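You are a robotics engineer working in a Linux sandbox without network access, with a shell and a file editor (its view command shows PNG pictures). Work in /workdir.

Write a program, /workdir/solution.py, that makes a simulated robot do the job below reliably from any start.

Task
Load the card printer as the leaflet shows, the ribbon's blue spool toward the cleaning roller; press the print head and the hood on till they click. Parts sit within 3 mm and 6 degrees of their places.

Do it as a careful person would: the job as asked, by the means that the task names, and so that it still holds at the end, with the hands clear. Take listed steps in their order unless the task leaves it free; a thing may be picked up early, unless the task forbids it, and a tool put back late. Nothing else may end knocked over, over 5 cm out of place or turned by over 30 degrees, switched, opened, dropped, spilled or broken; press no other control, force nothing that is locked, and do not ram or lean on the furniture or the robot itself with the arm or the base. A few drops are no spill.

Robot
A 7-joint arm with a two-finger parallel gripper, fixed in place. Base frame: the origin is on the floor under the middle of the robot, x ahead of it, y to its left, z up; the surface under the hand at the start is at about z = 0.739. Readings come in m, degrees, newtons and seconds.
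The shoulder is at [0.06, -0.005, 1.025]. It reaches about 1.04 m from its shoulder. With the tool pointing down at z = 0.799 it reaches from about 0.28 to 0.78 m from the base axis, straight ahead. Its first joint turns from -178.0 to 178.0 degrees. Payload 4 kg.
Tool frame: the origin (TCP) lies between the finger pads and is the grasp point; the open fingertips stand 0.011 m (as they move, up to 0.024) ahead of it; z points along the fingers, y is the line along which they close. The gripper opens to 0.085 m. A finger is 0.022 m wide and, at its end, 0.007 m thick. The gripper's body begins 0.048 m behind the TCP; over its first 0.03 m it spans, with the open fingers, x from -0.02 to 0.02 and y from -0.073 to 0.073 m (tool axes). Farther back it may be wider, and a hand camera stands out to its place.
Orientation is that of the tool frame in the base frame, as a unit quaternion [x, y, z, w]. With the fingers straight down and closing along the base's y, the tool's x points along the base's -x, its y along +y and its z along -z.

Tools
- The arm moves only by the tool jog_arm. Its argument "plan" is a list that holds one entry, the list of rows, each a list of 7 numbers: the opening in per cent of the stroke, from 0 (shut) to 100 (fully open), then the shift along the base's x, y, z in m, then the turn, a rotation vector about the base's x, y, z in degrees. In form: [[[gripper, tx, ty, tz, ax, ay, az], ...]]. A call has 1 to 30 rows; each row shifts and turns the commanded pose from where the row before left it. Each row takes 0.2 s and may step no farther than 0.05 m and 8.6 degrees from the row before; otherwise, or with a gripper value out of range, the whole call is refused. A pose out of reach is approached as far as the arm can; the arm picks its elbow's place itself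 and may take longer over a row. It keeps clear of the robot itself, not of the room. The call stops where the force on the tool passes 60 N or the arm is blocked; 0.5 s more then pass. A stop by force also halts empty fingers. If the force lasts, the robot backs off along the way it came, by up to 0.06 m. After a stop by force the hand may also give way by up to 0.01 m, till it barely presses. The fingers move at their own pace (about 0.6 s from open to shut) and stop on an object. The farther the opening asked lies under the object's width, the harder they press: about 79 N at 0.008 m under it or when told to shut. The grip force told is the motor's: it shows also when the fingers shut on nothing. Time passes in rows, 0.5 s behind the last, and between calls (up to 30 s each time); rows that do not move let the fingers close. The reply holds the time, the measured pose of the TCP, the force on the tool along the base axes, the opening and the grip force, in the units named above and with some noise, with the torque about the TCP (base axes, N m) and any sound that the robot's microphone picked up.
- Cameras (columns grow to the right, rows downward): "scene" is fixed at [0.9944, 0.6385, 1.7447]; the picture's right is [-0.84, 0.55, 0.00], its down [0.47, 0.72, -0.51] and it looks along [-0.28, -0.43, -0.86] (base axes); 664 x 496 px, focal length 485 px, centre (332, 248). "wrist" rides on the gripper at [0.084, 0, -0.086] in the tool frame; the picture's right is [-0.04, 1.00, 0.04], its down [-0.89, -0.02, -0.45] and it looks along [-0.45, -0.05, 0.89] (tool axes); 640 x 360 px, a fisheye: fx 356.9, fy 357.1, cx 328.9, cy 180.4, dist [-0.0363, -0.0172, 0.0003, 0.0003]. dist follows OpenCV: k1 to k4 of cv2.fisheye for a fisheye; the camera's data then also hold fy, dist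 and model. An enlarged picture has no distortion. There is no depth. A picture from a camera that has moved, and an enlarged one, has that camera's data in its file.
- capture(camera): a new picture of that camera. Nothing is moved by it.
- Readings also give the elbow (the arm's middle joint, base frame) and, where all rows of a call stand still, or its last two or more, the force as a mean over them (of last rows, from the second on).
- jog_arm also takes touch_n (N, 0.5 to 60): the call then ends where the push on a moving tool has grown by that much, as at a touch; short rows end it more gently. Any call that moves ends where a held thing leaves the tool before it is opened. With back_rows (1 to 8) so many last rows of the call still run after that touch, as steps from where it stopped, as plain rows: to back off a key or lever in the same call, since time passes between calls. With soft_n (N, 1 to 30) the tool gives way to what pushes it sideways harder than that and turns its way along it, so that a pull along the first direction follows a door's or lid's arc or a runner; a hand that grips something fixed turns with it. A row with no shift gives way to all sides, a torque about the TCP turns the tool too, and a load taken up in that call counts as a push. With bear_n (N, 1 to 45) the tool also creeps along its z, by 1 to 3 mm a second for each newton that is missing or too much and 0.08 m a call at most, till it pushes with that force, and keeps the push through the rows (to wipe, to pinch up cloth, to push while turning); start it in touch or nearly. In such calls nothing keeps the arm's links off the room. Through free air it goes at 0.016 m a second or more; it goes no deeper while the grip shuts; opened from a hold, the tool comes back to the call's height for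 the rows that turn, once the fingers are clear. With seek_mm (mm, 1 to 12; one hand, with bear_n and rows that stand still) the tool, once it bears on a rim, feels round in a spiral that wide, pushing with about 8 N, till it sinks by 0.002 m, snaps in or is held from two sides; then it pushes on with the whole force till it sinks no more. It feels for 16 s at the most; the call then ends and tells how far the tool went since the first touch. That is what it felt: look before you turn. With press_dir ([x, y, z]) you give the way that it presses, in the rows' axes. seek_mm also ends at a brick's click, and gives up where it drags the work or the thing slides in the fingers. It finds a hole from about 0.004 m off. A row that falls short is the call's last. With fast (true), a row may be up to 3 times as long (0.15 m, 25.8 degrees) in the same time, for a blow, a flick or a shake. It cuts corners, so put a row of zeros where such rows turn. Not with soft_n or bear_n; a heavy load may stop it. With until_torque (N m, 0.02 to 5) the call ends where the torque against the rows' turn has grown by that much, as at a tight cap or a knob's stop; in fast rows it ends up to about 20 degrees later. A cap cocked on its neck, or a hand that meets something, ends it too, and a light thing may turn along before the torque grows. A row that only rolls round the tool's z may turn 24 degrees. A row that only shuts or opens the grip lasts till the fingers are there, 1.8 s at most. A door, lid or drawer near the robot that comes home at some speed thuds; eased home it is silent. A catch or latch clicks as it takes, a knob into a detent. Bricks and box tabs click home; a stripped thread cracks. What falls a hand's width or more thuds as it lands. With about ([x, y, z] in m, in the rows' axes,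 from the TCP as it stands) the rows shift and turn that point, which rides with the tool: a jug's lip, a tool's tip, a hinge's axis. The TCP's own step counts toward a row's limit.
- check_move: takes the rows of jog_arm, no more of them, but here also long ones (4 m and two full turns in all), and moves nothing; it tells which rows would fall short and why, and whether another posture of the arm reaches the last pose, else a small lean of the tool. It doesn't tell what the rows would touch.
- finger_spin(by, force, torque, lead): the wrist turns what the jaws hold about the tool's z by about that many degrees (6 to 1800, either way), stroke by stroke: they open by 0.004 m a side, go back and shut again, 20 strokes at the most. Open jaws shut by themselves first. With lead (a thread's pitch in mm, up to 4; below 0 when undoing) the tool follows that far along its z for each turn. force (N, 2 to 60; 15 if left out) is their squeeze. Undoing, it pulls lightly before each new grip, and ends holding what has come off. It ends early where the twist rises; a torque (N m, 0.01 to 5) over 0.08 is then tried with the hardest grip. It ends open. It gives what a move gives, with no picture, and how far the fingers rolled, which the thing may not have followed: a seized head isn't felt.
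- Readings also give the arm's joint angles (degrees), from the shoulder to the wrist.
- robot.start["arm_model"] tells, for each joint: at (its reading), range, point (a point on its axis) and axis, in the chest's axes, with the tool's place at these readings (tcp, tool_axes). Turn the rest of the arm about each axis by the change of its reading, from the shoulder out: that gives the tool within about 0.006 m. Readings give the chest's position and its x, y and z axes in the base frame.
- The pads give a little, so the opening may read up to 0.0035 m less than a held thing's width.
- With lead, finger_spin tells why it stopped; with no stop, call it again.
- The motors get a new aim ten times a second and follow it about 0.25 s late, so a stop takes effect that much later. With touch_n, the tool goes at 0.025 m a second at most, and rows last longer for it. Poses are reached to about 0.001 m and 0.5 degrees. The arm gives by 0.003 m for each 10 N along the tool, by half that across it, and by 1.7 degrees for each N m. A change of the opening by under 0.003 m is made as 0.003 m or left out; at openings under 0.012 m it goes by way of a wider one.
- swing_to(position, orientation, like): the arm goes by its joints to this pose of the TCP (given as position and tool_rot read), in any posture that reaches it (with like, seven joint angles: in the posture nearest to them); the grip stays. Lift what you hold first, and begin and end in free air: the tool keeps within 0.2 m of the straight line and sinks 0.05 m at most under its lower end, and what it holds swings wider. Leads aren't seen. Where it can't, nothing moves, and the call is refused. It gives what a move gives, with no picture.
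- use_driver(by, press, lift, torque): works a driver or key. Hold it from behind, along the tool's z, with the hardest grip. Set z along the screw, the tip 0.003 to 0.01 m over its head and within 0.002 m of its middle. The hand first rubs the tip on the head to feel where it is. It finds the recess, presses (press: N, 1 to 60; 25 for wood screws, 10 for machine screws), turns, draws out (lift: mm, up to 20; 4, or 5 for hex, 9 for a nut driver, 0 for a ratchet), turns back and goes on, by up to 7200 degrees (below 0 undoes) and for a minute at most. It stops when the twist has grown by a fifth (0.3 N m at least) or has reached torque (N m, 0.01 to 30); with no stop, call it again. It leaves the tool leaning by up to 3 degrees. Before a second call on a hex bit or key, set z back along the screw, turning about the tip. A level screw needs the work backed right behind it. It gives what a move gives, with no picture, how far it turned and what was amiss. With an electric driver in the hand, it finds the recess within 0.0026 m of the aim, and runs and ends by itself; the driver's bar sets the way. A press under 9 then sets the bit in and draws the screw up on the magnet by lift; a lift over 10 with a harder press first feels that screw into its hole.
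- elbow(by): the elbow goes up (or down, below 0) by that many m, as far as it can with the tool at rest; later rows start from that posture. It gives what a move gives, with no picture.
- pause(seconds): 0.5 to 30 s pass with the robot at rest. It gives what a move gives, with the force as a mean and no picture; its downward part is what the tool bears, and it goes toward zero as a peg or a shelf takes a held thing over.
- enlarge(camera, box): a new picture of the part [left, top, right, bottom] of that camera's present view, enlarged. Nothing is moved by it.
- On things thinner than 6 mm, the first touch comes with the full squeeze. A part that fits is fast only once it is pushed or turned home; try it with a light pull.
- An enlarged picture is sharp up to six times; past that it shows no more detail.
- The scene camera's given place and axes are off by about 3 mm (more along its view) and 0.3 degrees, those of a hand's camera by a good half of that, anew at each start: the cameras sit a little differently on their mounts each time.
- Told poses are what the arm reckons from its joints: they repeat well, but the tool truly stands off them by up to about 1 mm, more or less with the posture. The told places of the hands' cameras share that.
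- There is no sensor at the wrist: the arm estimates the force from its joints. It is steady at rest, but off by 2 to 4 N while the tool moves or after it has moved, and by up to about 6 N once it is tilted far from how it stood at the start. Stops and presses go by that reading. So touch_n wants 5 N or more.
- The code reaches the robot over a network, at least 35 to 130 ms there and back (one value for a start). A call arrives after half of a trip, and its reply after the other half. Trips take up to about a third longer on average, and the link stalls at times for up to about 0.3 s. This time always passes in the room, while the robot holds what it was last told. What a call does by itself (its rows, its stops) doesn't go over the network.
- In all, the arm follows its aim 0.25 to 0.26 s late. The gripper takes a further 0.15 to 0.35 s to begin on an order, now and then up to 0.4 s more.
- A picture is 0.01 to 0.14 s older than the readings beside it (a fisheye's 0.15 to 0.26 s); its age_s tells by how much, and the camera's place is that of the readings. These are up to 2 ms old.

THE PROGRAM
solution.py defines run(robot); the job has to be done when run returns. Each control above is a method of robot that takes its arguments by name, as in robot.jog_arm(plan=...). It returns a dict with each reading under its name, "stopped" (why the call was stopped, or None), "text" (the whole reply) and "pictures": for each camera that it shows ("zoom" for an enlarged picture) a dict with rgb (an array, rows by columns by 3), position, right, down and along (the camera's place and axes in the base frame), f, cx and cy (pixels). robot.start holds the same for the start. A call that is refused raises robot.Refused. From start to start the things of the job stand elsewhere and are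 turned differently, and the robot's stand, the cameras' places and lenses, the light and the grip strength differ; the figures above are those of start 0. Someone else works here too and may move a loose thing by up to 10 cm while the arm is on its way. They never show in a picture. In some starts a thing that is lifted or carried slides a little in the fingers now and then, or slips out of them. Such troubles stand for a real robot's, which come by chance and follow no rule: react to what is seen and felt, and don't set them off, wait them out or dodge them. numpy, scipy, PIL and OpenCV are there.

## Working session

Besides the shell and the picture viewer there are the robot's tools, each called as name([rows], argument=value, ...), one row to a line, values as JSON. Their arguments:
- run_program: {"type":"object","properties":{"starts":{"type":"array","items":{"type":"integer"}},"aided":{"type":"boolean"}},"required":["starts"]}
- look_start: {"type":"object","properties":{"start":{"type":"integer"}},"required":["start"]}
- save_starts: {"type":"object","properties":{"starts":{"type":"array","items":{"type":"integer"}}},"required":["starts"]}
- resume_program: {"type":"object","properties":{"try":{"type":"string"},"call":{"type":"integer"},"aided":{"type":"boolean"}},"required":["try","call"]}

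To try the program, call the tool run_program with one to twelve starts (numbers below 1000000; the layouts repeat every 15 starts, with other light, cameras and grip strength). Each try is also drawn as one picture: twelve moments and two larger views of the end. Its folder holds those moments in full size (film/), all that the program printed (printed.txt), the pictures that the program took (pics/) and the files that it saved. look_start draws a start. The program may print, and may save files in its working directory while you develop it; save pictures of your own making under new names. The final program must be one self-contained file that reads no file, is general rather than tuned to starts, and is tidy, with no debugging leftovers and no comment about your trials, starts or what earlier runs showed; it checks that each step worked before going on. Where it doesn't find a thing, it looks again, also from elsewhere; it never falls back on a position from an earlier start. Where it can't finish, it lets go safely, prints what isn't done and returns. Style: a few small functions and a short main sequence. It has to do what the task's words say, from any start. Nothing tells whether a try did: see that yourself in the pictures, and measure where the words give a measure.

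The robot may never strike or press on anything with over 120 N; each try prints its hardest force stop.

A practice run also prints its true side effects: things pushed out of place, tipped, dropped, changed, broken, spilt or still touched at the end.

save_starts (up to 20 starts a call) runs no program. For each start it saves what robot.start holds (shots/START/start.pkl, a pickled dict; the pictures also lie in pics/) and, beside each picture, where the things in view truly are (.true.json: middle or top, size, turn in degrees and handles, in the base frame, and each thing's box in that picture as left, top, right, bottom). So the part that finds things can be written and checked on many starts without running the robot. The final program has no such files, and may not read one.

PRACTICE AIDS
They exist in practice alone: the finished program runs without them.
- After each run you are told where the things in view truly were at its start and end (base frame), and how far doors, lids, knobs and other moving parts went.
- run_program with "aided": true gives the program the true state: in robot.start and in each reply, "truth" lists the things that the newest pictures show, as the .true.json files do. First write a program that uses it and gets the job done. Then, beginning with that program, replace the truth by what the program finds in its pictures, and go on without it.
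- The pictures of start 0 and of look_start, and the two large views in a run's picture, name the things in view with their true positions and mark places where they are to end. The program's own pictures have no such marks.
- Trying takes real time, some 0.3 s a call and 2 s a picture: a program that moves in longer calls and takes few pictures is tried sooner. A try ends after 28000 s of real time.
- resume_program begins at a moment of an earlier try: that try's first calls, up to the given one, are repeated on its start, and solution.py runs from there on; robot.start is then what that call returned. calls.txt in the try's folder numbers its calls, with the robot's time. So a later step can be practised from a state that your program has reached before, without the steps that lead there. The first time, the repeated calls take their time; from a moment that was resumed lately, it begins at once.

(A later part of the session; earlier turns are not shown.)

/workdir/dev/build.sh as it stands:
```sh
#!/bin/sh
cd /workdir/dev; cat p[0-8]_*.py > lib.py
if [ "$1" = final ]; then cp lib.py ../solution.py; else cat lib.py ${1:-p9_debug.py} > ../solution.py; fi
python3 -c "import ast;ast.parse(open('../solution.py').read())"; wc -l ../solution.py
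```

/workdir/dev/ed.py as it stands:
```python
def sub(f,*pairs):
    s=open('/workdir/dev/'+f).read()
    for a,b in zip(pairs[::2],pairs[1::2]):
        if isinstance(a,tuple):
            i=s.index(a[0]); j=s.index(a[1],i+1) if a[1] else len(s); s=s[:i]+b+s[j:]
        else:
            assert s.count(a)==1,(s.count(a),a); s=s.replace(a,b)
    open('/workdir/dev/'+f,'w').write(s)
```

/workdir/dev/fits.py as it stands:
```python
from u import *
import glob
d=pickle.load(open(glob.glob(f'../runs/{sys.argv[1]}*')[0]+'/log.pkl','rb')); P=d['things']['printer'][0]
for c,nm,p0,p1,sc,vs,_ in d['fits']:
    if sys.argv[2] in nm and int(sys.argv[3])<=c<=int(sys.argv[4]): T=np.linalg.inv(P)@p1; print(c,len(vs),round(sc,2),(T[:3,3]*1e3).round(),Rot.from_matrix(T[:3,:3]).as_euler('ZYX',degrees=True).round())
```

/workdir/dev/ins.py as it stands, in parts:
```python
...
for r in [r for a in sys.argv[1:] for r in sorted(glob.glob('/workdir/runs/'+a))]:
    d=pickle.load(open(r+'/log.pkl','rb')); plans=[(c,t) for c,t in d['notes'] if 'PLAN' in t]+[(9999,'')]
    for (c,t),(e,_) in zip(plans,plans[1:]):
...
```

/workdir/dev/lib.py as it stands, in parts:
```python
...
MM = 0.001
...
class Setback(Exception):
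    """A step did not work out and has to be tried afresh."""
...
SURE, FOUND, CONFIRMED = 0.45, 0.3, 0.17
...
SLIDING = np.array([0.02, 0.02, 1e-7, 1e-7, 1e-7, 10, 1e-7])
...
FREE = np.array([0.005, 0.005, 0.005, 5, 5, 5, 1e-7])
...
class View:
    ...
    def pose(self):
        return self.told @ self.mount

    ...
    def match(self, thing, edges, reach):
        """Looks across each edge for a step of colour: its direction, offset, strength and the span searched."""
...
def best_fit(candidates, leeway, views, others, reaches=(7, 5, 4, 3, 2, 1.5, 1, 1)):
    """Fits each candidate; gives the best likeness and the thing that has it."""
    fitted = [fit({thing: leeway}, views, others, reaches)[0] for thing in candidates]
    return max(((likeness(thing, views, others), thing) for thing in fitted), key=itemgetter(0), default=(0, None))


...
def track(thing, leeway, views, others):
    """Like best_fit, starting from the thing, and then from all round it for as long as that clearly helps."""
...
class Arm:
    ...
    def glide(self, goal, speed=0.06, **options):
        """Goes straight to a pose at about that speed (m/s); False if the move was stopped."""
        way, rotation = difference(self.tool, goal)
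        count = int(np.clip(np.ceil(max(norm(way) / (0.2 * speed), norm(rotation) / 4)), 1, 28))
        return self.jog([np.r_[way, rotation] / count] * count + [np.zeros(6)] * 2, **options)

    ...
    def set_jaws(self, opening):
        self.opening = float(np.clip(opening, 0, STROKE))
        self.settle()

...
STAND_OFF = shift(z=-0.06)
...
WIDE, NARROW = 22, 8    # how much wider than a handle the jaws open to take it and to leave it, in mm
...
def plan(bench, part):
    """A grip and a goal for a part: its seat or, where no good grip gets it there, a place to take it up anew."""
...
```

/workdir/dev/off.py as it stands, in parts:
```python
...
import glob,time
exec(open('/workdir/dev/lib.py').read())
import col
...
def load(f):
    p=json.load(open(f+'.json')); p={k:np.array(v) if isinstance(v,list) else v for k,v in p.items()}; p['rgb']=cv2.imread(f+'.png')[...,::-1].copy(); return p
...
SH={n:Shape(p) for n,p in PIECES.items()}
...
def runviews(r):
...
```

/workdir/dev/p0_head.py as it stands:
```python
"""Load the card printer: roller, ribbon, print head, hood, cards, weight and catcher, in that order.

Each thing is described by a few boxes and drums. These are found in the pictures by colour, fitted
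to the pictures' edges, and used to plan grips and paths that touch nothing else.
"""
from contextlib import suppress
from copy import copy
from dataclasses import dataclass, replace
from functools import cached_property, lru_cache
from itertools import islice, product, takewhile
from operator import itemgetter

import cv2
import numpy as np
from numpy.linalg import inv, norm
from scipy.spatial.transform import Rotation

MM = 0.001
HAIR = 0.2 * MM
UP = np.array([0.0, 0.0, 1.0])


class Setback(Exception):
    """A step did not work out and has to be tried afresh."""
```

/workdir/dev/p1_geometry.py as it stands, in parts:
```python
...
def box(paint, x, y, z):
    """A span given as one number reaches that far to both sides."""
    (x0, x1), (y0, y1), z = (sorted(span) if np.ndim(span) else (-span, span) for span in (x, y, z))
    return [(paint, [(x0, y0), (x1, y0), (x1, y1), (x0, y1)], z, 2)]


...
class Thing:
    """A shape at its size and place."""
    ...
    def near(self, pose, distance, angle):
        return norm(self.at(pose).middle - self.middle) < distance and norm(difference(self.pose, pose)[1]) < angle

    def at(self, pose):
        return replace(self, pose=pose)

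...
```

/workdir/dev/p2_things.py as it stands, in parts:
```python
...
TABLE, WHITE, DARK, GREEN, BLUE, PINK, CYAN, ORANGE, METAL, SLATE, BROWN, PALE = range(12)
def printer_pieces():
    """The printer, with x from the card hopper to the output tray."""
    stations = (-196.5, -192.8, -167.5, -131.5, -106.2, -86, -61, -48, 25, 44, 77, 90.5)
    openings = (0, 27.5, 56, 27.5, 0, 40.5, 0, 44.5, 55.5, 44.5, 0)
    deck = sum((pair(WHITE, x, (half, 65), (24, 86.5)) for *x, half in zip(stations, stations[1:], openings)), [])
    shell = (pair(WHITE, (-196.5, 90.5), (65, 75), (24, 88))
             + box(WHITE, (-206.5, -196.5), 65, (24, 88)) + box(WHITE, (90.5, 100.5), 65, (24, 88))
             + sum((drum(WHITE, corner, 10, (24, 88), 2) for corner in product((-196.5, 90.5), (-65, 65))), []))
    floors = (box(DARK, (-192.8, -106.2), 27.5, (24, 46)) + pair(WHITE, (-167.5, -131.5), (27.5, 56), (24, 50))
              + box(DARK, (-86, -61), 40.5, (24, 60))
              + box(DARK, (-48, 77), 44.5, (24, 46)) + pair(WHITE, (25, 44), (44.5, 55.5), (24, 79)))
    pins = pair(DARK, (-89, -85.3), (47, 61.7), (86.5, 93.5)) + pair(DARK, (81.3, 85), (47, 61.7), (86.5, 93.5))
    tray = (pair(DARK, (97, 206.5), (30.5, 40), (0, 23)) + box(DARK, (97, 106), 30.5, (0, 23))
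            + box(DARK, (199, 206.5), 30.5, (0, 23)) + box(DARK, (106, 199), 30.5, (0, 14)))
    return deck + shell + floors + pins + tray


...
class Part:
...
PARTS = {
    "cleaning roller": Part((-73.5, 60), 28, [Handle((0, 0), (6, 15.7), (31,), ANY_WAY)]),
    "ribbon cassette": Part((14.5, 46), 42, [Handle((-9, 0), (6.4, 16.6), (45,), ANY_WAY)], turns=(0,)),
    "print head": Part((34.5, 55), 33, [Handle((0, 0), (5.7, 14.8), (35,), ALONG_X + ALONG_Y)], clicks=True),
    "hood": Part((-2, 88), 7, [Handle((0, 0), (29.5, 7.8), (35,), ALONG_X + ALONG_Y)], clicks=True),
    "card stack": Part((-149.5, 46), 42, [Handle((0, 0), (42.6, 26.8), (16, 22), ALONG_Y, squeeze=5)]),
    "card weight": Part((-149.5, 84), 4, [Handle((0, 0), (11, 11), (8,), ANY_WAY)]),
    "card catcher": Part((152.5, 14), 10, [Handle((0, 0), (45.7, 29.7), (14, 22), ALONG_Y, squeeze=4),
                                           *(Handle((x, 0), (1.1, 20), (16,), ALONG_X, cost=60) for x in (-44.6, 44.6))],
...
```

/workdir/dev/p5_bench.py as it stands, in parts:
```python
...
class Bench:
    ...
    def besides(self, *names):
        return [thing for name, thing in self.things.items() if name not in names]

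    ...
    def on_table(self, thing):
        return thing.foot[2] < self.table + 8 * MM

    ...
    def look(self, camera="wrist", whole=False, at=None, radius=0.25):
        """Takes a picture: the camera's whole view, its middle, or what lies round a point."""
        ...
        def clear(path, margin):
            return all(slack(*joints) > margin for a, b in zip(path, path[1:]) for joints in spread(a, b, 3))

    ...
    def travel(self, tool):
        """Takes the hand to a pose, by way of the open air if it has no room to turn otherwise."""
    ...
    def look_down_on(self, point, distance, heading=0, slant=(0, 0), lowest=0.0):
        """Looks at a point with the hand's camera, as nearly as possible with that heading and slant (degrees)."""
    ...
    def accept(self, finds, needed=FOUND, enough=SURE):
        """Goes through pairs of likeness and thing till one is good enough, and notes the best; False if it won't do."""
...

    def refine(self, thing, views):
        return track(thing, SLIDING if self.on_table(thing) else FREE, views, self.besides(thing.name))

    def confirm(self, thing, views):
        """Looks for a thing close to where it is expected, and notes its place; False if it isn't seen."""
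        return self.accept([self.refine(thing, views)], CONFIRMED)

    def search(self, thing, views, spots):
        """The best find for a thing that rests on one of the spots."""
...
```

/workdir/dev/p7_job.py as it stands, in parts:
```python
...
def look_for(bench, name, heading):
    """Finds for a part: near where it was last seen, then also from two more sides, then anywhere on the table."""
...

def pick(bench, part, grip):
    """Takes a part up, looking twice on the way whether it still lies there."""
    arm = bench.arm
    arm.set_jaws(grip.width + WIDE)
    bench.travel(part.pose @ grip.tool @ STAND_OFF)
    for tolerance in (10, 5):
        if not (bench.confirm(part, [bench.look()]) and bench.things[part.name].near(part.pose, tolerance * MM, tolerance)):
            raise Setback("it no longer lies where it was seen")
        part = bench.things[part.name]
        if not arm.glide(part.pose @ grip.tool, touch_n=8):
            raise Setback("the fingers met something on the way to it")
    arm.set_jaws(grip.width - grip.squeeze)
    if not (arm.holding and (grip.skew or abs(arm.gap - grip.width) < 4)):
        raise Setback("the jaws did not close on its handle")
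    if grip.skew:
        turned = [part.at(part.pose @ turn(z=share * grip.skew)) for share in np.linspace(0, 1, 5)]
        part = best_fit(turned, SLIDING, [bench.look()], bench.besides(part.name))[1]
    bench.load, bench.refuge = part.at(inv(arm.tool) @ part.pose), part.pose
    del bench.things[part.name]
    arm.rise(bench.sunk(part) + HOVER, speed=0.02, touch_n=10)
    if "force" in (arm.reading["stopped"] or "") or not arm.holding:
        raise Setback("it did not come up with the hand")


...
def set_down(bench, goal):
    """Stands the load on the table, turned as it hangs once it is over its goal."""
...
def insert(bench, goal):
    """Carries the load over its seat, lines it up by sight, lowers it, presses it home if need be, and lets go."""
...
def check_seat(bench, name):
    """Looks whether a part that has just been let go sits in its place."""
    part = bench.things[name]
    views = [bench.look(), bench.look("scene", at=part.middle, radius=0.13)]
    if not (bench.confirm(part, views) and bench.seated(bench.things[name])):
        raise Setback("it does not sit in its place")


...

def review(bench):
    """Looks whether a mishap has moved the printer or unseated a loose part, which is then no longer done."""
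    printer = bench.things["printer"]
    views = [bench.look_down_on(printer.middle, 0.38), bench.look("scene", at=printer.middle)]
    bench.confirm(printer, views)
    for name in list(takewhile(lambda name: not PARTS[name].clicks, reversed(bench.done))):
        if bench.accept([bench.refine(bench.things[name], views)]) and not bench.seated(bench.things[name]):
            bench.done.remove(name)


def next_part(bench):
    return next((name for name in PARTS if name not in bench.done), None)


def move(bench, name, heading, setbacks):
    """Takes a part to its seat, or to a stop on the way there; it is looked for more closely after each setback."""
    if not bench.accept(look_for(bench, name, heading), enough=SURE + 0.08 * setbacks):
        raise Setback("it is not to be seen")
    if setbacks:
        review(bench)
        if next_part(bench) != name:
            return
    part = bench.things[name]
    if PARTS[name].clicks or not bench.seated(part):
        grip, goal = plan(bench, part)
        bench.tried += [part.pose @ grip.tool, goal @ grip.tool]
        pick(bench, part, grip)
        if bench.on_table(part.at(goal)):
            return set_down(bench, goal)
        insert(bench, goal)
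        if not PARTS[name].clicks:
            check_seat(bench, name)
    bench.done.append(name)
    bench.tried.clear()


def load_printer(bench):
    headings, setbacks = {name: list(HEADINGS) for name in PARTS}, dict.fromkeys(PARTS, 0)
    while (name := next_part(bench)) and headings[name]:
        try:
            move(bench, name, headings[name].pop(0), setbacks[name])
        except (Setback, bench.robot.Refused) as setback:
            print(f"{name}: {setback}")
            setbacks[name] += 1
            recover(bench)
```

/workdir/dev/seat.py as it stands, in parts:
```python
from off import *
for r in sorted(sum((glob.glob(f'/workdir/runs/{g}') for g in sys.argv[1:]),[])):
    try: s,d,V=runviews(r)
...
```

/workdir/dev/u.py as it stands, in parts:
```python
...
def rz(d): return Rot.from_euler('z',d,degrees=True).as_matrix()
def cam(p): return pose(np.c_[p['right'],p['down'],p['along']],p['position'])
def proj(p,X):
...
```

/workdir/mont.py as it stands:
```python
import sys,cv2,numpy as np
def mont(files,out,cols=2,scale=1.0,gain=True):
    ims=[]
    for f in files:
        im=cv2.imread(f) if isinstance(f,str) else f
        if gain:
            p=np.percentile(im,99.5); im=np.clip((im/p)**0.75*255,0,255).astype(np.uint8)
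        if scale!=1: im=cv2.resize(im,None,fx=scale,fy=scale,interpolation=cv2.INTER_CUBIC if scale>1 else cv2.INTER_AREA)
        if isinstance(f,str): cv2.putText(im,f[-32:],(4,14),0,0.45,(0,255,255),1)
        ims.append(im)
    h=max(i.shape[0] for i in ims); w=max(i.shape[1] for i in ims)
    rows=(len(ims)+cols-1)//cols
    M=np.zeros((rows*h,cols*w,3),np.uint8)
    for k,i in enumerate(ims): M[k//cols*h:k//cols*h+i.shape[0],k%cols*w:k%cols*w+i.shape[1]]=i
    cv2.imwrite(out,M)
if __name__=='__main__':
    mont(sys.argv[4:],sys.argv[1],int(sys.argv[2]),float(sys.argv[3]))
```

View /workdir/runs/025_start34/film.png

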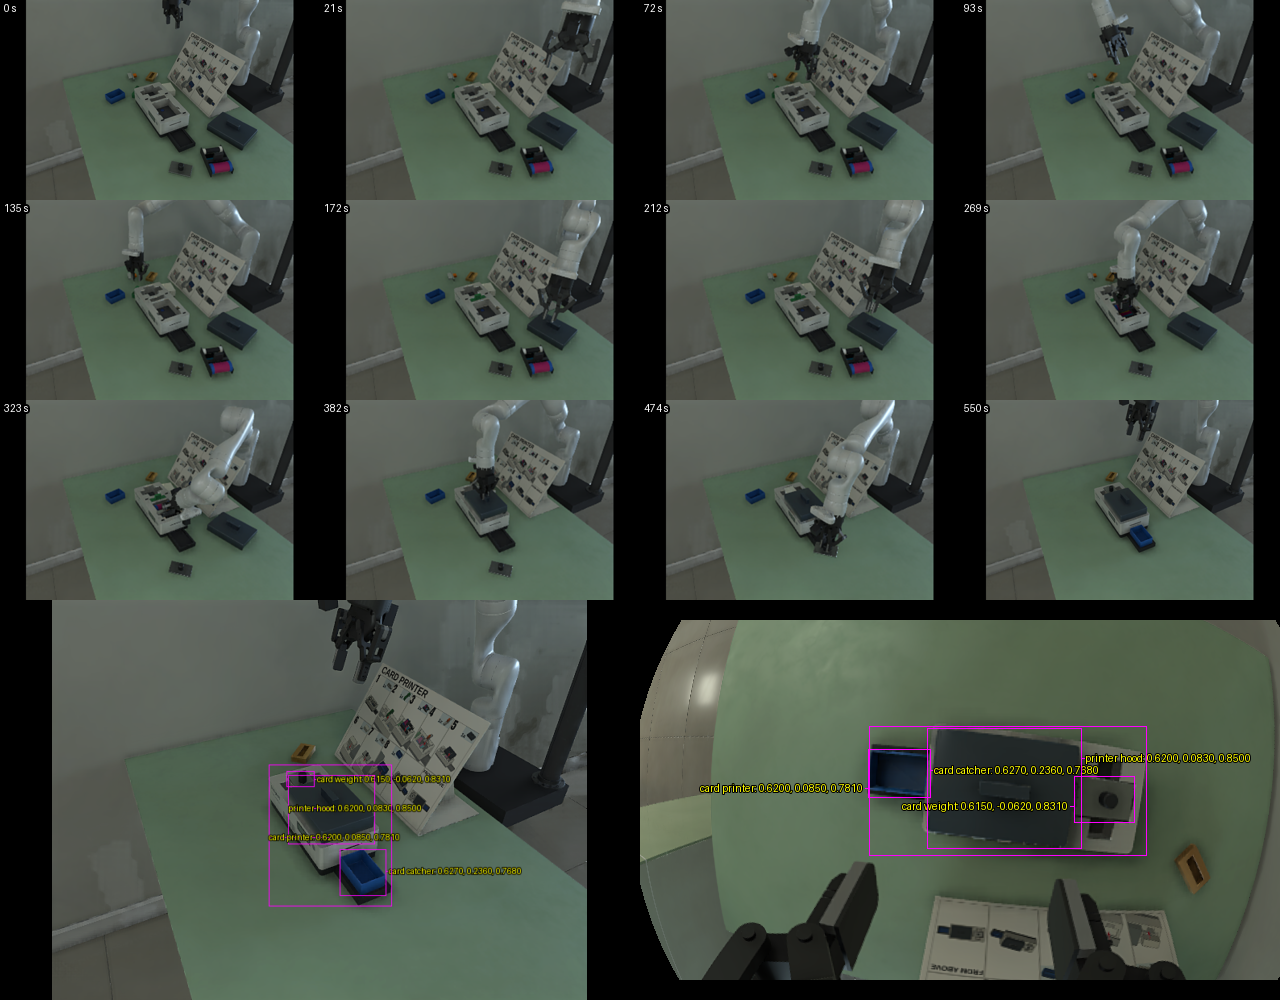

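```bash
cd /workdir/dev && export OMP_NUM_THREADS=1 && ls ../runs/023_start30 && cat > /tmp/e.py <<'EOF'
import sys; sys.path.insert(0,'/workdir/dev')
from ed import sub
sub('p2_things.py','box(DARK, (106, 199), 30.5, (0, 14))','box(DARK, (106, 199), 30.5, (0, 15.7))','Part((152.5, 14), 10,','Part((152.5, 15.7), 8.5,')
sub('p5_bench.py',('    def refine(self','    def confirm'),
'''    def refine(self, thing, views):
        """The best find close to a thing's place; a part's seat is preferred where it suits the pictures about as well."""
        others, seats = self.besides(thing.name), self.seats(thing.name) if thing.name in PARTS else []
        score, found = track(thing, SLIDING if self.on_table(thing) else FREE, views, others)
        seated = best_fit([found.at(seat) for seat in seats if found.near(seat, 6 * MM, 8)], FREE / 10, views, others, (1.5, 1, 1))
        return seated if seated[0] > 0.9 * score else (score, found)

''')
sub('p7_job.py',
('def pick(bench','    arm.set_jaws(grip.width - grip'),
'''def pick(bench, part, grip, wary):
    """Takes a part up, looking twice on the way where it lies; if wary, only so long as it is plainly still there."""
    arm = bench.arm
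    arm.set_jaws(grip.width + WIDE)
    bench.travel(part.pose @ grip.tool @ STAND_OFF)
    for tolerance in (10, 5):
        score, seen = bench.refine(part, [bench.look()])
        if score > CONFIRMED and seen.near(part.pose, tolerance * MM, tolerance):
            part = seen
        elif wary:
            raise Setback("it no longer lies where it was seen")
        if not arm.glide(part.pose @ grip.tool, touch_n=8):
            raise Setback("the fingers met something on the way to it")
''',
('def review(bench','def load_printer'),
'''def review(bench):
    """Looks whether a mishap has moved the printer or unseated a part that stands out of it, which is then no longer done."""
    printer = bench.things["printer"]
    views = [bench.look_down_on(printer.middle, 0.38), bench.look("scene", at=printer.middle)]
    bench.confirm(printer, views)
    for part in [bench.things[name] for name in takewhile(lambda name: not PARTS[name].clicks, reversed(bench.done))]:
        if part.shape.size[2] > PARTS[part.name].depth * MM:
            score, seen = bench.refine(part, views)
            if score > SURE and not bench.seated(seen):
                bench.done.remove(part.name)


def next_part(bench):
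    return next((name for name in PARTS if name not in bench.done), None)


def move(bench, name, heading, setbacks):
    """Takes a part to its seat, or to a stop on the way there; it is looked for more closely after each setback."""
    before = bench.things.get(name)
    if not bench.accept(look_for(bench, name, heading), enough=SURE + 0.08 * setbacks):
        raise Setback("it is not to be seen")
    if setbacks:
        review(bench)
        if next_part(bench) != name:
            return
    part = bench.things[name]
    if PARTS[name].clicks or not bench.seated(part):
        grip, goal = plan(bench, part)
        bench.tried += [part.pose @ grip.tool, goal @ grip.tool]
        pick(bench, part, grip, wary=not (setbacks and before and part.near(before.pose, 5 * MM, 5)))
        if bench.on_table(part.at(goal)):
            return set_down(bench, goal)
        insert(bench, goal)
        if not PARTS[name].clicks:
            check_seat(bench, name)
    bench.done.append(name)
    bench.tried.clear()


''')
EOF
python3 /tmp/e.py; ./build.sh; cat > /tmp/t.py <<'EOF'
import sys; sys.path.insert(0,'/workdir/dev')
from off import *
def test(run,calls,nm):
    s,d,V=runviews(run)
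    for v in V: v.mount=d['mounts'][v.camera]
    k=d['things']['printer'][1]
    for call in calls:
        c,_,p0,p1,sc,vs,oth=[f for f in d['fits'] if f[0]==call and f[1]!='printer'][0]
        b=Bench.__new__(Bench); b.things={n:Thing(n,SH[n],*x) for n,x in oth.items() if 'card' not in n}; b.scale=k; b.table=b.things['printer'].pose[2,3]
        t=Thing(nm,SH[nm],b.seats(nm)[0],k); views=[V[i] for i in vs]
        q,u=track(t,FREE,views,b.besides()); q2,u2=best_fit([t],FREE/10,views,b.besides(),(1.5,1,1))
        print(run,call,f'{q:.2f} {q2/q:.2f}',(inv(t.pose)@u.pose)[:3,3].round(4)*1e3,Rot.from_matrix((inv(t.pose)@u.pose)[:3,:3]).as_rotvec(degrees=True).round(1),norm(u.middle-t.middle).round(4))
test('023_start30',[372,384,412,442],'card weight'); test('025_start37',[252,260,264,268],'card weight'); test('025_start38',[284,288,307],'card weight')
EOF
python3 /tmp/t.py
```

```text
calls.txt
film
film.png
log.pkl
pics
printed.txt
solution.py
1472 ../solution.py
023_start30 372 0.83 0.59 [-0.9 -3.9  2.1] [-2.4  0.1  0.2] 0.004
023_start30 384 0.81 0.63 [-1.  -4.4  2.7] [-2.3  0.1 -0.6] 0.0048
023_start30 412 0.77 0.61 [-1.3 -4.1  2.3] [-2.   0.2  0. ] 0.0045
023_start30 442 0.81 0.60 [-1.3 -4.3  2.3] [-2.6  0.3  0.1] 0.0045
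025_start37 252 0.75 0.98 [-1.9 -0.6  3.1] [-1.2  0.2 -0.5] 0.0036
025_start37 260 0.80 0.86 [-1.8  0.4  2.3] [ 0.9  1.2 -2.1] 0.0028
025_start37 264 0.76 1.04 [-0.8  0.2  1.5] [ 1.6 -0.7  2. ] 0.0018
025_start37 268 0.82 0.90 [-1.7  0.3  1.9] [1.9 1.  1.6] 0.0024
025_start38 284 0.86 0.91 [-0.3  0.5  0.7] [0.4 2.3 0.4] 0.0008
025_start38 288 0.89 0.91 [0.5 0.3 1.1] [0.4 1.3 0.4] 0.0013
025_start38 307 0.84 0.90 [-0.3  0.3  0.6] [0.6 2.3 0.2] 0.0007
```

```bash
cd /workdir/dev && sed -i 's/seated\[0\] > 0.9 \* score/seated[0] > 0.87 * score/' p5_bench.py && ./build.sh
```

```text
1472 ../solution.py
```

run_program(starts=[37,38,39,40,41,42])

```text
start 37: the program ran to its end; ended at 529 s after 283 calls; force stops 0; side effects: none; picture: runs/026_start37/film.png
truly, at the start (base frame, m): cleaning roller middle [0.534, -0.291, 0.758], turned 7.0 degrees; ribbon cassette middle [0.717, 0.551, 0.766], turned -142.0 degrees; blank card stack middle [0.478, -0.023, 0.752], turned 117.0 degrees; card weight middle [0.719, -0.099, 0.747], turned -13.0 degrees; card catcher middle [0.54, 0.451, 0.751], turned 72.0 degrees; print head middle [0.467, -0.281, 0.742], turned -160.0 degrees; printer hood middle [0.363, 0.461, 0.762], turned -41.0 degrees; card printer leaflet middle [0.297, -0.004, 0.86], turned 87.0 degrees; card printer middle [0.592, 0.171, 0.781], turned 121.0 degrees
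truly, at the end (base frame, m): blank card stack middle [0.67, 0.042, 0.799], turned 121.0 degrees; card weight middle [0.672, 0.041, 0.836], turned -59.0 degrees; card catcher middle [0.513, 0.303, 0.767], turned 121.0 degrees; printer hood middle [0.593, 0.17, 0.851], turned -59.0 degrees; card printer middle [0.592, 0.171, 0.781], turned 121.0 degrees
The printer is loaded.

start 38: the program ran to its end; ended at 595 s after 326 calls; force stops 0; side effects: none; picture: runs/026_start38/film.png
truly, at the start (base frame, m): cleaning roller middle [0.622, 0.288, 0.768], turned 75.0 degrees; ribbon cassette middle [0.768, -0.356, 0.776], turned 146.0 degrees; blank card stack middle [0.489, 0.174, 0.763], turned 104.0 degrees; card weight middle [0.762, 0.029, 0.758], turned 84.0 degrees; card catcher middle [0.492, -0.273, 0.762], turned -11.0 degrees; print head middle [0.741, 0.231, 0.753], turned -156.0 degrees; printer hood middle [0.53, -0.453, 0.772], turned -99.0 degrees; print head rest middle [0.707, 0.34, 0.753], turned -101.0 degrees; card printer middle [0.622, -0.054, 0.789], turned -72.0 degrees
truly, at the end (base frame, m): blank card stack middle [0.579, 0.077, 0.805], turned 108.0 degrees; card weight middle [0.579, 0.077, 0.836], turned 108.0 degrees; card catcher middle [0.666, -0.19, 0.776], turned 109.0 degrees; printer hood middle [0.621, -0.053, 0.854], turned -72.0 degrees; card printer middle [0.622, -0.055, 0.789], turned -72.0 degrees
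card catcher: it no longer lies where it was seen
The printer is loaded.

start 39: the program ran to its end; ended at 725 s after 407 calls; force stops 0; side effects: none; picture: runs/026_start39/film.png
truly, at the start (base frame, m): cleaning roller middle [0.663, 0.292, 0.768], turned 86.0 degrees; ribbon cassette middle [0.89, -0.319, 0.776], turned 112.0 degrees; blank card stack middle [0.476, -0.302, 0.763], turned -28.0 degrees; card weight middle [0.574, 0.355, 0.758], turned -156.0 degrees; card catcher middle [0.657, 0.112, 0.762], turned -156.0 degrees; print head middle [0.442, 0.052, 0.753], turned 177.0 degrees; printer hood middle [0.454, -0.568, 0.772], turned 46.0 degrees; card printer middle [0.64, -0.175, 0.79], turned -93.0 degrees
truly, at the end (base frame, m): blank card stack middle [0.649, -0.032, 0.806], turned -93.0 degrees; card weight middle [0.649, -0.033, 0.838], turned 87.0 degrees; card catcher middle [0.631, -0.32, 0.777], turned 87.0 degrees; printer hood middle [0.64, -0.173, 0.856], turned 87.0 degrees; card printer middle [0.64, -0.175, 0.79], turned -93.0 degrees
cleaning roller: the arm was stopped on its way: the held thing left the tool; the commanded pose is now the measured one
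ribbon cassette: it did not come up with the hand
card stack: it no longer lies where it was seen
The printer is loaded.

start 40: the program ran to its end; ended at 715 s after 360 calls; force stops 0; side effects: none; picture: runs/026_start40/film.png
truly, at the start (base frame, m): cleaning roller middle [0.516, 0.036, 0.76], turned -122.0 degrees; ribbon cassette middle [0.72, 0.749, 0.769], turned 80.0 degrees; blank card stack middle [0.643, -0.138, 0.754], turned 144.0 degrees; card weight middle [0.708, 0.594, 0.749], turned -132.0 degrees; card catcher middle [0.507, 0.236, 0.753], turned 60.0 degrees; print head middle [0.417, -0.12, 0.744], turned 10.0 degrees; printer hood middle [0.42, 0.532, 0.764], turned -109.0 degrees; card printer leaflet middle [0.346, 0.174, 0.862], turned 86.0 degrees
truly, at the end (base frame, m): blank card stack middle [0.632, 0.129, 0.801], turned -116.0 degrees; card weight middle [0.634, 0.129, 0.835], turned -116.0 degrees; card catcher middle [0.766, 0.407, 0.77], turned 64.0 degrees; printer hood middle [0.698, 0.265, 0.855], turned -116.0 degrees; card printer middle [0.699, 0.266, 0.783], turned 64.0 degrees; card printer leaflet middle [0.346, 0.174, 0.862], turned 86.0 degrees
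The printer is loaded.

start 41: the program ran to its end; ended at 623 s after 352 calls; force stops 0; side effects: none; picture: runs/026_start41/film.png
truly, at the start (base frame, m): cleaning roller middle [0.771, -0.027, 0.753], turned 82.0 degrees; ribbon cassette middle [0.673, 0.763, 0.761], turned -35.0 degrees; blank card stack middle [0.76, 0.034, 0.748], turned 6.0 degrees; card weight middle [0.549, 0.604, 0.743], turned -132.0 degrees; card catcher middle [0.489, 0.13, 0.747], turned 111.0 degrees; print head middle [0.601, -0.137, 0.739], turned -1.0 degrees; printer hood middle [0.384, 0.549, 0.757], turned -151.0 degrees; card printer leaflet middle [0.312, 0.181, 0.873], turned 93.0 degrees; print head rest middle [0.511, 0.01, 0.753], turned 74.0 degrees; card printer middle [0.627, 0.363, 0.775], turned 89.0 degrees
truly, at the end (base frame, m): blank card stack middle [0.625, 0.222, 0.791], turned 89.0 degrees; card weight middle [0.624, 0.223, 0.822], turned -91.0 degrees; card catcher middle [0.63, 0.506, 0.762], turned 89.0 degrees; printer hood middle [0.627, 0.361, 0.84], turned 89.0 degrees; card printer middle [0.627, 0.363, 0.775], turned 89.0 degrees
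The printer is loaded.

start 42: the program ran to its end; ended at 491 s after 285 calls; force stops 0; side effects: none; picture: runs/026_start42/film.png
truly, at the start (base frame, m): cleaning roller middle [0.464, 0.076, 0.772], turned -83.0 degrees; ribbon cassette middle [0.791, -0.339, 0.78], turned -74.0 degrees; blank card stack middle [0.636, -0.388, 0.767], turned -18.0 degrees; card weight middle [0.457, 0.293, 0.762], turned 5.0 degrees; card catcher middle [0.68, 0.162, 0.766], turned 34.0 degrees; print head middle [0.735, 0.366, 0.758], turned 13.0 degrees; printer hood middle [0.476, -0.522, 0.776], turned 180.0 degrees; print head rest middle [0.692, 0.263, 0.772], turned -89.0 degrees; card printer middle [0.61, -0.126, 0.793], turned -95.0 degrees
truly, at the end (base frame, m): blank card stack middle [0.622, 0.013, 0.81], turned 85.0 degrees; card weight middle [0.622, 0.012, 0.84], turned -95.0 degrees; card catcher middle [0.598, -0.268, 0.781], turned -95.0 degrees; printer hood middle [0.61, -0.124, 0.858], turned -95.0 degrees; card printer middle [0.61, -0.126, 0.793], turned -95.0 degrees
The printer is loaded.
```

```bash
cd /workdir/dev && export OMP_NUM_THREADS=1; python3 fits.py 026_start37 card 200 260; python3 tr.py 026_start37 205 256 | grep -v "swing\|settle"
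```

```text
201 2 0.72 [-148.   -2.  122.] [179.   0.   0.]
205 2 0.7 [-150.   -0.   93.] [-180.   -2.    0.]
215 2 0.75 [-152.   -2.   47.] [178.  -1.   2.]
219 2 0.82 [-297.   29.    0.] [45.  0. -0.]
223 1 0.67 [-297.   30.    0.] [45.  0. -0.]
225 1 0.74 [-297.   31.    0.] [46.  0. -0.]
236 2 0.67 [-147.    0.  122.] [ 0. -1.  1.]
240 2 0.56 [-151.   -0.   93.] [0. 1. 0.]
248 2 0.72 [-150.   -2.   87.] [ 0. -1. -2.]
252 2 0.62 [267. -98.  -0.] [-49.  -0.  -0.]
256 1 0.66 [267. -99.  -0.] [-49.  -0.  -0.]
258 1 0.54 [267. -99.  -0.] [-49.  -0.  -0.]
   fit card stack [60, 61] 0.70 [0.4 -0.4 -0.1] [-1.5 -1.0 -0.0]
   205 SIGHT in hand [ 0.49 -0.2 0.06] [0.09 1.74 0.07] printer [-0.05 0.03] 0.01
206 glide<line_up [0.4 0.1 -0.9] g49 [670.6 41.7 862.9] F[1.1 1.0 -1.1] gap54.4/28 
207 glide<line_up [-1.3 -0.1 -0.4] g49 [668.4 41.8 862.4] F[0.7 0.3 -2.0] gap54.4/29 
208 glide<line_up [0.9 -0.2 0.1] g49 [669.7 41.4 862.4] F[0.2 -0.5 -1.3] gap54.4/29 
209 glide<lower [-0.4 0.2 -49.9] g49 [669.6 41.9 816.5] F[-3.3 2.6 3.5] gap54.4/28 
210 ease<lower [0.5 0.4 3.7] g49 [669.4 41.9 816.8] F[-1.7 2.8 -1.4] gap54.4/28 
211 ease<let_go [-0.2 0.0 0.3] g49 [669.4 41.9 816.8] F[-1.7 2.7 -1.2] gap54.4/28 
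213 glide<let_go [0.6 -1.6 60.0] g62 [670.6 40.3 876.8] F[-0.3 0.0 -0.1] gap62.9/0 
   fit card stack [62, 63] 0.75 [1.9 -1.6 0.7] [-0.3 -1.9 -2.1]
   fit card weight [64, 65] 0.82 [-0.6 0.4 0.0] [0.0 0.0 -0.8]
   219 PLAN card weight w22 c22 tilt 0>0 goal [0.67 0.04 0.82]
   fit card weight [66] 0.67 [-0.1 -0.3 -0.0] [-0.0 0.0 0.5]
224 glide<pick [-0.6 -1.9 -59.5] g44 [718.4 -100.5 764.8] F[-1.0 0.7 1.3] gap43.7/0 
   fit card weight [67] 0.74 [-0.9 -0.1 -0.0] [-0.0 -0.0 0.7]
226 glide<pick [-0.4 0.5 0.4] g44 [718.2 -100.0 765.7] F[-1.4 0.2 1.5] gap43.7/0 
228 glide<rise [0.0 0.0 35.0] g10 [718.6 -99.8 802.2] F[-0.7 -0.5 -3.1] gap21.8/48 
   fit card weight [69, 70] 0.67 [-1.8 0.8 -2.5] [0.5 1.8 -0.0]
   236 SIGHT in hand [-2.26 0.15 2.65] [-0.4 -1.78 -0.09] printer [ 0.1 -0.07] -0.02
237 glide<insert [1.0 -2.0 -2.9] g10 [670.2 42.1 886.8] F[0.5 -1.4 0.5] gap21.8/48 
238 glide<insert [0.0 -0.6 -25.0] g10 [670.4 40.8 861.7] F[-0.2 -1.2 -1.4] gap21.8/48 
   fit card weight [71, 72] 0.56 [0.3 -0.3 0.0] [-0.8 -0.2 0.0]
   240 SIGHT in hand [0.47 0.1 0.15] [-0.67 0.72 -0.04] printer [ 0.07 -0.1 ] 0.02
241 glide<line_up [-0.2 0.4 -0.8] g10 [669.8 41.3 860.6] F[-0.4 -0.4 -1.0] gap21.8/48 
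242 glide<lower [0.4 -0.1 -11.7] g10 [671.1 41.5 854.3] F[-0.9 -0.7 5.3] gap21.8/48 
243 ease<lower [0.7 0.1 5.6] g10 [670.9 41.3 854.6] F[-0.4 -0.6 -0.8] gap21.8/48 
244 ease<let_go [-0.2 -0.2 0.3] g10 [671.1 41.4 854.9] F[-0.2 -0.8 -1.5] gap21.8/48 
246 glide<let_go [-1.6 -0.8 60.0] g30 [669.1 40.8 915.0] F[-0.3 -2.1 -0.1] gap30.0/0 
   fit card weight [73, 74] 0.72 [0.6 0.6 0.3] [1.4 -1.2 0.0]
   fit card catcher [75, 76] 0.62 [0.2 0.5 -0.0] [0.0 0.0 -0.8]
   252 PLAN card catcher w60 c8 tilt 0>0 goal [0.51 0.3 0.75]
   fit card catcher [77] 0.66 [0.7 0.3 -0.0] [-0.0 0.0 0.1]
```

```bash
cd /workdir/dev && export OMP_NUM_THREADS=1 && cat ins.py; cat > sg.py <<'EOF'
"""total in-hand corrections per pick"""
from u import *
import glob,re,collections
R=collections.defaultdict(list)
for r in sorted(sum((glob.glob(f'/workdir/runs/{g}') for g in sys.argv[1:]),[])):
    try: d=pickle.load(open(r+'/log.pkl','rb'))
    except Exception: continue
    cur=None
    for c,t in d['notes']:
        if t.startswith('PLAN'): cur=[r[-11:-8]+'/'+r[-2:],np.zeros(6),0]; R[t[5:t.index(' w',12)]].append(cur)
        else:
            v=np.array([float(x) for g in re.findall(r'\[(.*?)\]',t)[:2] for x in g.split()]); cur[1]+=v; cur[2]+=1
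np.set_printoptions(precision=1)
for n,L in R.items():
    A=np.array([x[1] for x in L if x[2]==2]); print(n,len(A),'median',np.median(A,0),'mad',1.48*np.median(abs(A-np.median(A,0)),0))
    print('    ',' '.join(f"{x[0]}({x[1][0]:.1f},{x[1][1]:.1f},{x[1][2]:.1f}|{x[1][4]:.0f})" for x in L if x[2]==2 and np.linalg.norm(x[1][:3])>1.8))
EOF
python3 sg.py '01[6-9]*' '02*'
```

```text
from u import *
import glob
tot=0
for r in [r for a in sys.argv[1:] for r in sorted(glob.glob('/workdir/runs/'+a))]:
    d=pickle.load(open(r+'/log.pkl','rb')); plans=[(c,t) for c,t in d['notes'] if 'PLAN' in t]+[(9999,'')]
    for (c,t),(e,_) in zip(plans,plans[1:]):
        L=[(i,rep) for i,(n,k,rep,st) in enumerate(d['calls'],1) if c<i<=e and st[1:3]==['glide','lower']]
        pr=sum(1 for i,(n,k,rep,st) in enumerate(d['calls'],1) if c<i<=e and st[1:3]==['glide','press'])
        tot+=bool(L)
        if len(L)>1 or (pr and 'head' not in t and 'hood' not in t): print(r[-11:],t[5:].split('goal')[0],[i for i,_ in L],'press',pr)
print(tot,'insertions')Traceback (most recent call last):
  File "/workdir/dev/sg.py", line 10, in <module>
    if t.startswith('PLAN'): cur=[r[-11:-8]+'/'+r[-2:],np.zeros(6),0]; R[t[5:t.index(' w',12)]].append(cur)
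                                                                             ~~~~~~~^^^^^^^^^
ValueError: substring not found
```

```bash
cd /workdir/dev && export OMP_NUM_THREADS=1 && sed -i "s/R\[t\[5:t.index(' w',12)\]\]/R[re.match(r'PLAN (.*?) w\\\\d',t)[1]]/" sg.py && python3 sg.py '01[6-9]*' '02*'; python3 ins.py '01[6-9]*' '020*' '021*' '023*' '025*' '026*'
```

```text
cleaning roller 49 median [0.1 0.  0.2 0.1 0.2 0. ] mad [0.6 0.5 0.5 0.3 0.8 0.3]
     /01/t7(-0.7,0.1,8.0|0) 023/32(1.1,1.1,6.9|1) 025/35(0.4,-0.3,4.0|-1) 025/36(-0.1,0.1,13.3|0) 026/39(0.5,0.0,4.4|1)
ribbon cassette 48 median [-0.2  0.1  0.3  0.  -0.   0. ] mad [0.6 0.7 0.4 0.3 0.4 0.1]
     017/20(-0.8,0.8,6.2|1) 017/21(-2.6,0.1,6.9|2) 018/23(-1.3,2.0,-0.5|-1) /01/t7(-2.0,0.3,2.6|-1) 019/23(-3.8,0.2,4.8|-2) 019/31(-0.7,-0.1,4.6|-1) 026/39(-0.4,0.6,6.4|-0) 026/41(1.7,-0.8,-1.5|-0)
print head 41 median [ 0.1  0.   0.4 -0.1 -0.2 -0.1] mad [0.9 0.5 1.2 0.3 0.9 0.3]
     /01/t3(2.0,-0.7,2.4|3) /01/t2(2.7,1.2,-2.6|1) 017/20(-1.4,-1.0,1.2|-1) 017/21(-0.6,-0.4,2.7|-0) /01/t4(-1.5,0.4,2.1|-1) /01/t7(-4.5,0.5,6.5|-8) /01/t9(2.1,-0.7,2.1|-1) 019/31(-0.7,0.0,4.7|-1) 020/17(-2.9,-0.0,3.3|0) 021/27(5.7,-0.1,4.3|-0) 022/26(0.2,0.3,2.5|0) 023/28(-0.9,-0.6,1.8|-1) 025/37(0.4,-0.1,-1.9|-1) 025/38(-1.4,0.6,1.5|-2) 026/37(0.7,-0.0,-1.8|-2) 026/38(-1.5,0.5,1.9|-2)
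hood 41 median [ 0.1 -0.  -0.3  0.   0.   0. ] mad [0.5 0.6 0.8 0.4 0.3 0.3]
     /01/t3(-0.2,0.7,3.9|-1) 018/14(1.9,-0.4,-0.7|0) /01/t7(-0.5,-0.1,6.2|0) /01/t9(-0.6,-0.3,2.7|0) 019/31(-0.1,-0.0,4.3|-0) 020/22(1.0,-0.8,4.0|0) 022/24(0.9,-0.7,2.4|-0) 023/32(2.1,0.5,5.1|2) 025/36(-0.3,0.7,3.1|-0) 026/39(0.5,0.2,2.8|-1)
card stack 38 median [0.2 0.  0.2 0.1 0.2 0. ] mad [0.6 0.4 0.4 0.6 1.  0.3]
     /01/t7(-0.1,-0.1,5.7|0) 020/17(0.2,-0.4,4.9|-1) 020/18(-0.6,0.4,6.7|-1) 020/19(1.5,-0.1,3.6|1) 021/24(-0.2,0.3,4.6|1) 021/25(2.6,-0.5,2.1|4) 023/30(1.0,1.6,0.3|1)
card weight 33 median [ 0.7  0.  -0.5 -0.  -0.2 -0. ] mad [0.8 0.5 0.6 0.9 0.8 0.8]
     018/15(1.5,0.5,-1.7|-0) /01/t9(1.3,-0.3,1.9|-0) 023/32(0.1,-0.8,3.8|0) 025/36(-0.1,0.1,8.2|-1) 026/37(-1.8,0.2,2.8|-1) 026/38(1.7,-0.8,-1.1|0)
card catcher 27 median [-0.1  0.2  0.7 -0.1 -0.  -0. ] mad [0.9 0.4 1.  0.5 0.4 0.3]
     017/21(0.4,-0.1,7.5|2) 019/31(-2.8,0.7,5.9|2) 020/19(-0.9,0.5,4.2|0) 022/25(-2.4,1.1,2.5|0) 023/32(0.2,0.9,6.3|-0) 026/37(-0.7,0.7,2.0|0) 026/39(0.4,0.2,11.1|-0) 026/40(1.2,0.8,-1.1|-2)
/017_start2 card catcher w61 c8 tilt 0>0  [278, 284] press 0
017_start21 card catcher w61 c8 tilt 0>0  [326, 336, 350] press 12
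/017_start4 card catcher w58 c11 tilt 10>10  [267, 273] press 0
018_start15 card weight w22 c28 tilt 25>25  [237] press 4
018_start23 cleaning roller w11 c10 tilt 0>0  [74, 86, 96] press 8
018_start23 print head w28 c34 tilt 58>30  [235, 256, 279] press 43
018_start23 print head w28 c30 tilt 63>25  [332, 355, 374] press 41
/018_start9 card catcher w57 c9 tilt 0>0  [293, 304] press 4
021_start25 card stack w55 c8 tilt 0>0  [322] press 7
021_start29 cleaning roller w32 c24 tilt 45>45  [113] press 8
023_start32 card weight w23 c26 tilt 10>20  [527, 535, 542] press 1
249 insertions
```

```bash
cd /workdir/dev && export OMP_NUM_THREADS=1 && cat > ht.py <<'EOF'
"""release height less pick height, per part, less the seat's height"""
from u import *
import glob,re,collections
Z={'cleaning roller':60,'ribbon cassette':46,'hood':88,'card stack':46,'card weight':84,'card catcher':15.7}
R=collections.defaultdict(list)
for r in sorted(sum((glob.glob(f'/workdir/runs/{g}') for g in sys.argv[1:]),[])):
    try: d=pickle.load(open(r+'/log.pkl','rb'))
    except Exception: continue
    plans=[(c,t) for c,t in d['notes'] if 'PLAN' in t]+[(9999,'')]; k=d['things']['printer'][1]
    for (c,t),(e,_) in zip(plans,plans[1:]):
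        n=re.match(r'PLAN (.*?) w\d',t)[1]; C=d['calls'][c:e]
        a=[x[2] for x in C if 'pick' in x[3] and 'set_jaws' in x[3]]; b=[x[2] for x in C if x[3][1:4]==['ease','let_go','insert']]
        if len(a)>1 and b and n in Z: R[n].append(((b[0]['position'][2]-a[1]['position'][2])*1e3-Z[n]*k,r.split('/')[-1].replace('_start','/')))
for n,L in R.items(): print(n,' '.join(f'{v:.1f}'+(f'({r})' if 1.8<v<20 and 'weight' in n else '') for v,r in sorted(L) if abs(v)<20))
EOF
python3 ht.py '01[6-9]*' '02*'
```

```text
cleaning roller -0.6 -0.4 -0.3 -0.3 -0.0 -0.0 0.0 0.0 0.0 0.1 0.1 0.1 0.2 0.2 0.3 0.3 0.3 0.3 0.3 0.4 0.4 0.4 0.4 0.5 0.5 0.5 0.5 0.5 0.5 0.5 0.6 0.6 0.6 0.6 0.6 0.7 0.7 0.7 0.9 4.8 5.4 7.1 8.7 13.6
ribbon cassette -11.2 -0.3 -0.2 -0.1 -0.1 -0.1 -0.1 -0.1 -0.1 -0.0 -0.0 0.0 0.0 0.0 0.0 0.1 0.1 0.1 0.1 0.2 0.2 0.3 0.3 0.3 0.3 0.3 0.4 0.4 0.4 0.4 0.5 0.5 0.5 0.6 0.7 0.7 0.9 1.0 1.3 1.5 2.0 4.3 5.9 7.1 7.2 7.6 7.8
hood -1.8 -0.9 -0.6 -0.2 -0.2 -0.2 -0.2 -0.2 -0.2 -0.2 -0.2 -0.1 -0.1 -0.0 -0.0 -0.0 -0.0 -0.0 0.0 0.0 0.1 0.2 0.2 0.2 0.2 0.3 0.3 0.3 0.3 0.5 0.6 2.4 3.8 4.1 4.3 5.2 6.9
card stack -10.3 -0.1 -0.0 0.0 0.1 0.2 0.2 0.2 0.2 0.3 0.3 0.4 0.4 0.4 0.4 0.6 0.6 0.6 0.6 0.7 0.7 0.8 0.9 0.9 0.9 0.9 0.9 1.0 1.0 1.3 2.3 2.7 3.9 4.6 5.1 5.8 5.9 7.9
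card weight -0.2 -0.1 -0.1 -0.0 -0.0 0.1 0.1 0.2 0.2 0.2 0.3 0.3 0.3 0.5 0.6 0.6 0.6 0.7 0.7 0.7 0.7 0.7 0.8 0.9 1.7 2.0(016/10) 2.9(018/9) 4.8(026/37) 5.1(023/32) 10.3(025/36)
card catcher -12.2 -0.1 -0.0 0.1 0.1 0.1 0.2 0.3 0.3 0.4 0.4 0.4 0.5 0.6 0.6 0.6 0.6 0.7 0.7 0.9 1.2 4.3 4.6 4.6 5.5 6.0 6.1 7.2 10.6 13.5
```

```bash
cd /workdir && sed -n 239,246p runs/026_start37/calls.txt | cut -c1-150; cat > solution.py <<'EOF'
import numpy as np
def run(robot):
    g=100*10/85
    def show(t,r): print(t,np.round(np.array(r['position'])*1e3,1),r['wrist_force'],r['t'] if 't' in r else '',r['stopped'])
    show('start',robot.start)
    for k in range(2):
        r=robot.jog_arm(plan=[[[g,0,0,0,0,0,0]]*3],bear_n=8,seek_mm=4,press_dir=[0,0,-1]); show('seek',r); print(r['text'][-700:] if k==0 else [l for l in r['text'].split('\n') if 'seek' in l or 'felt' in l]); print([k for k in r])
        r=robot.jog_arm(plan=[[[g,0,0,0,0,0,0]]*3]); show('rest',r)
EOF
```

```text
239 459.3 s enlarge
240 459.4 s enlarge
241 461.7 s jog_arm
242 463.5 s jog_arm
243 464.7 s jog_arm
244 465.9 s jog_arm
245 467.5 s jog_arm
246 469.5 s jog_arm
```

resume_program(try="026_start37", call=243)

```text
start 37: the program ran to its end; ended at 495 s after 4 calls; force stops 0; side effects: cp weight is still touched; picture: runs/027_start37/film.png
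truly, at the start (base frame, m): cleaning roller middle [0.534, -0.291, 0.758], turned 7.0 degrees; ribbon cassette middle [0.717, 0.551, 0.766], turned -142.0 degrees; blank card stack middle [0.478, -0.023, 0.752], turned 117.0 degrees; card weight middle [0.719, -0.099, 0.747], turned -13.0 degrees; card catcher middle [0.54, 0.451, 0.751], turned 72.0 degrees; print head middle [0.467, -0.281, 0.742], turned -160.0 degrees; printer hood middle [0.363, 0.461, 0.762], turned -41.0 degrees; card printer leaflet middle [0.297, -0.004, 0.86], turned 87.0 degrees; card printer middle [0.592, 0.171, 0.781], turned 121.0 degrees
truly, at the end (base frame, m): blank card stack middle [0.67, 0.042, 0.799], turned 121.0 degrees; card weight middle [0.668, 0.043, 0.832], turned -59.0 degrees; card catcher middle [0.54, 0.451, 0.751], turned 72.0 degrees; printer hood middle [0.593, 0.17, 0.851], turned -59.0 degrees; card printer middle [0.592, 0.171, 0.781], turned 121.0 degrees; print head rest middle [0.514, -0.136, 0.742], turned 86.0 degrees; card printer leaflet middle [0.297, -0.004, 0.86], turned 87.0 degrees
start [671.1  41.4 854.7] [-0.4, -0.6, -0.8] 464.7 None
seek [666.9  43.  850.4] [0.4, -0.8, -0.2] 475.1 stopped in row 3: it sank and bears again, or is held from two sides; the commanded pose is now the measured one
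t: 475.1
position: [0.6669, 0.043, 0.8504]
tool_rot: [0.969, -0.248, 0.003, -0.006]
wrist_force: [0.4, -0.8, -0.2]
mean force: [-1.2, -1.72, 6.26]
torque: [0.18, -0.3, -0.26]
finger_gap: 0.0218
gripper_force: 48.1
joint angles: [3.9, 49.8, 0.7, 65.9, -1.2, 63.7, -31.7]
elbow: [0.3811, 0.017, 1.2961]
joints allow a turn about the tool's z of: [170.0, -240.0]
the tool went since the first touch: [-0.0047, 0.0014, -0.0038]
chest position: [0.0001, 0.0, 1.0246]
chest axes: [[1.0, 0.0, 0.0], [0.0, 1.0, 0.0], [0.0, 0.0, 1.0]]
stopped in row 3: it sank and bears again, or is held from two sides; the commanded pose is now the measured one
['stopped', 'text', 't', 'position', 'tool_rot', 'wrist_force', 'mean force', 'torque', 'finger_gap', 'gripper_force', 'joint angles', 'elbow', "joints allow a turn about the tool's z of", 'the tool went since the first touch', 'chest position', 'chest axes', 'stopped in row 3', 'pictures']
rest [667.   42.6 850.8] [-0.2, -1.1, -1.0] 476.3 None
seek [667.2  43.  850.1] [0.5, -0.8, 8.6] 493.5 None
[]
['stopped', 'text', 't', 'position', 'tool_rot', 'wrist_force', 'mean force', 'torque', 'finger_gap', 'gripper_force', 'joint angles', 'elbow', "joints allow a turn about the tool's z of", 'the tool went since the first touch', 'chest position', 'chest axes', 'pictures']
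rest [667.2  43.  850.1] [0.4, -0.7, 8.5] 494.8 None
```

```bash
cd /workdir/dev && export OMP_NUM_THREADS=1 && cat > /tmp/t.py <<'EOF'
import sys; sys.path.insert(0,'/workdir/dev')
from u import *
import glob,re
for r in sorted(glob.glob('/workdir/runs/02[56]*')):
    d=pickle.load(open(r+'/log.pkl','rb')); plans=[(c,t) for c,t in d['notes'] if 'PLAN' in t]+[(9999,'')]; o=''
    for (c,t),(e,_) in zip(plans,plans[1:]):
        C=[x[2] for x in d['calls'][c:e] if 'lower' in x[3]]
        if C and ('hood' in t or 'head' in t): o+=' | '+t[5:9]+' '+' '.join(f"{(x['position'][2]-C[-1]['position'][2])*1e3:.1f}/{x['wrist_force'][2]:.0f}" for x in [C[0],C[len(C)//2],C[-3],C[-2]])
    print(r[-11:],o)
EOF
python3 /tmp/t.py
```

```text
025_start34  | prin 11.7/-7 7.2/18 2.0/23 0.0/25 | hood 1.4/10 1.2/26 0.9/31 0.0/33
025_start35  | prin 7.7/-1 7.5/10 7.2/14 0.0/9 | hood 2.9/6 1.3/23 1.0/33 0.0/35
025_start36  | prin 8.6/1 7.5/19 6.8/25 0.1/24 | hood 0.8/10 0.0/16 0.7/14 0.0/16Traceback (most recent call last):
  File "/tmp/t.py", line 8, in <module>
    if C and ('hood' in t or 'head' in t): o+=' | '+t[5:9]+' '+' '.join(f"{(x['position'][2]-C[-1]['position'][2])*1e3:.1f}/{x['wrist_force'][2]:.0f}" for x in [C[0],C[len(C)//2],C[-3],C[-2]])
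                                                                                                                                                                                   ~^^^^
IndexError: list index out of range
```

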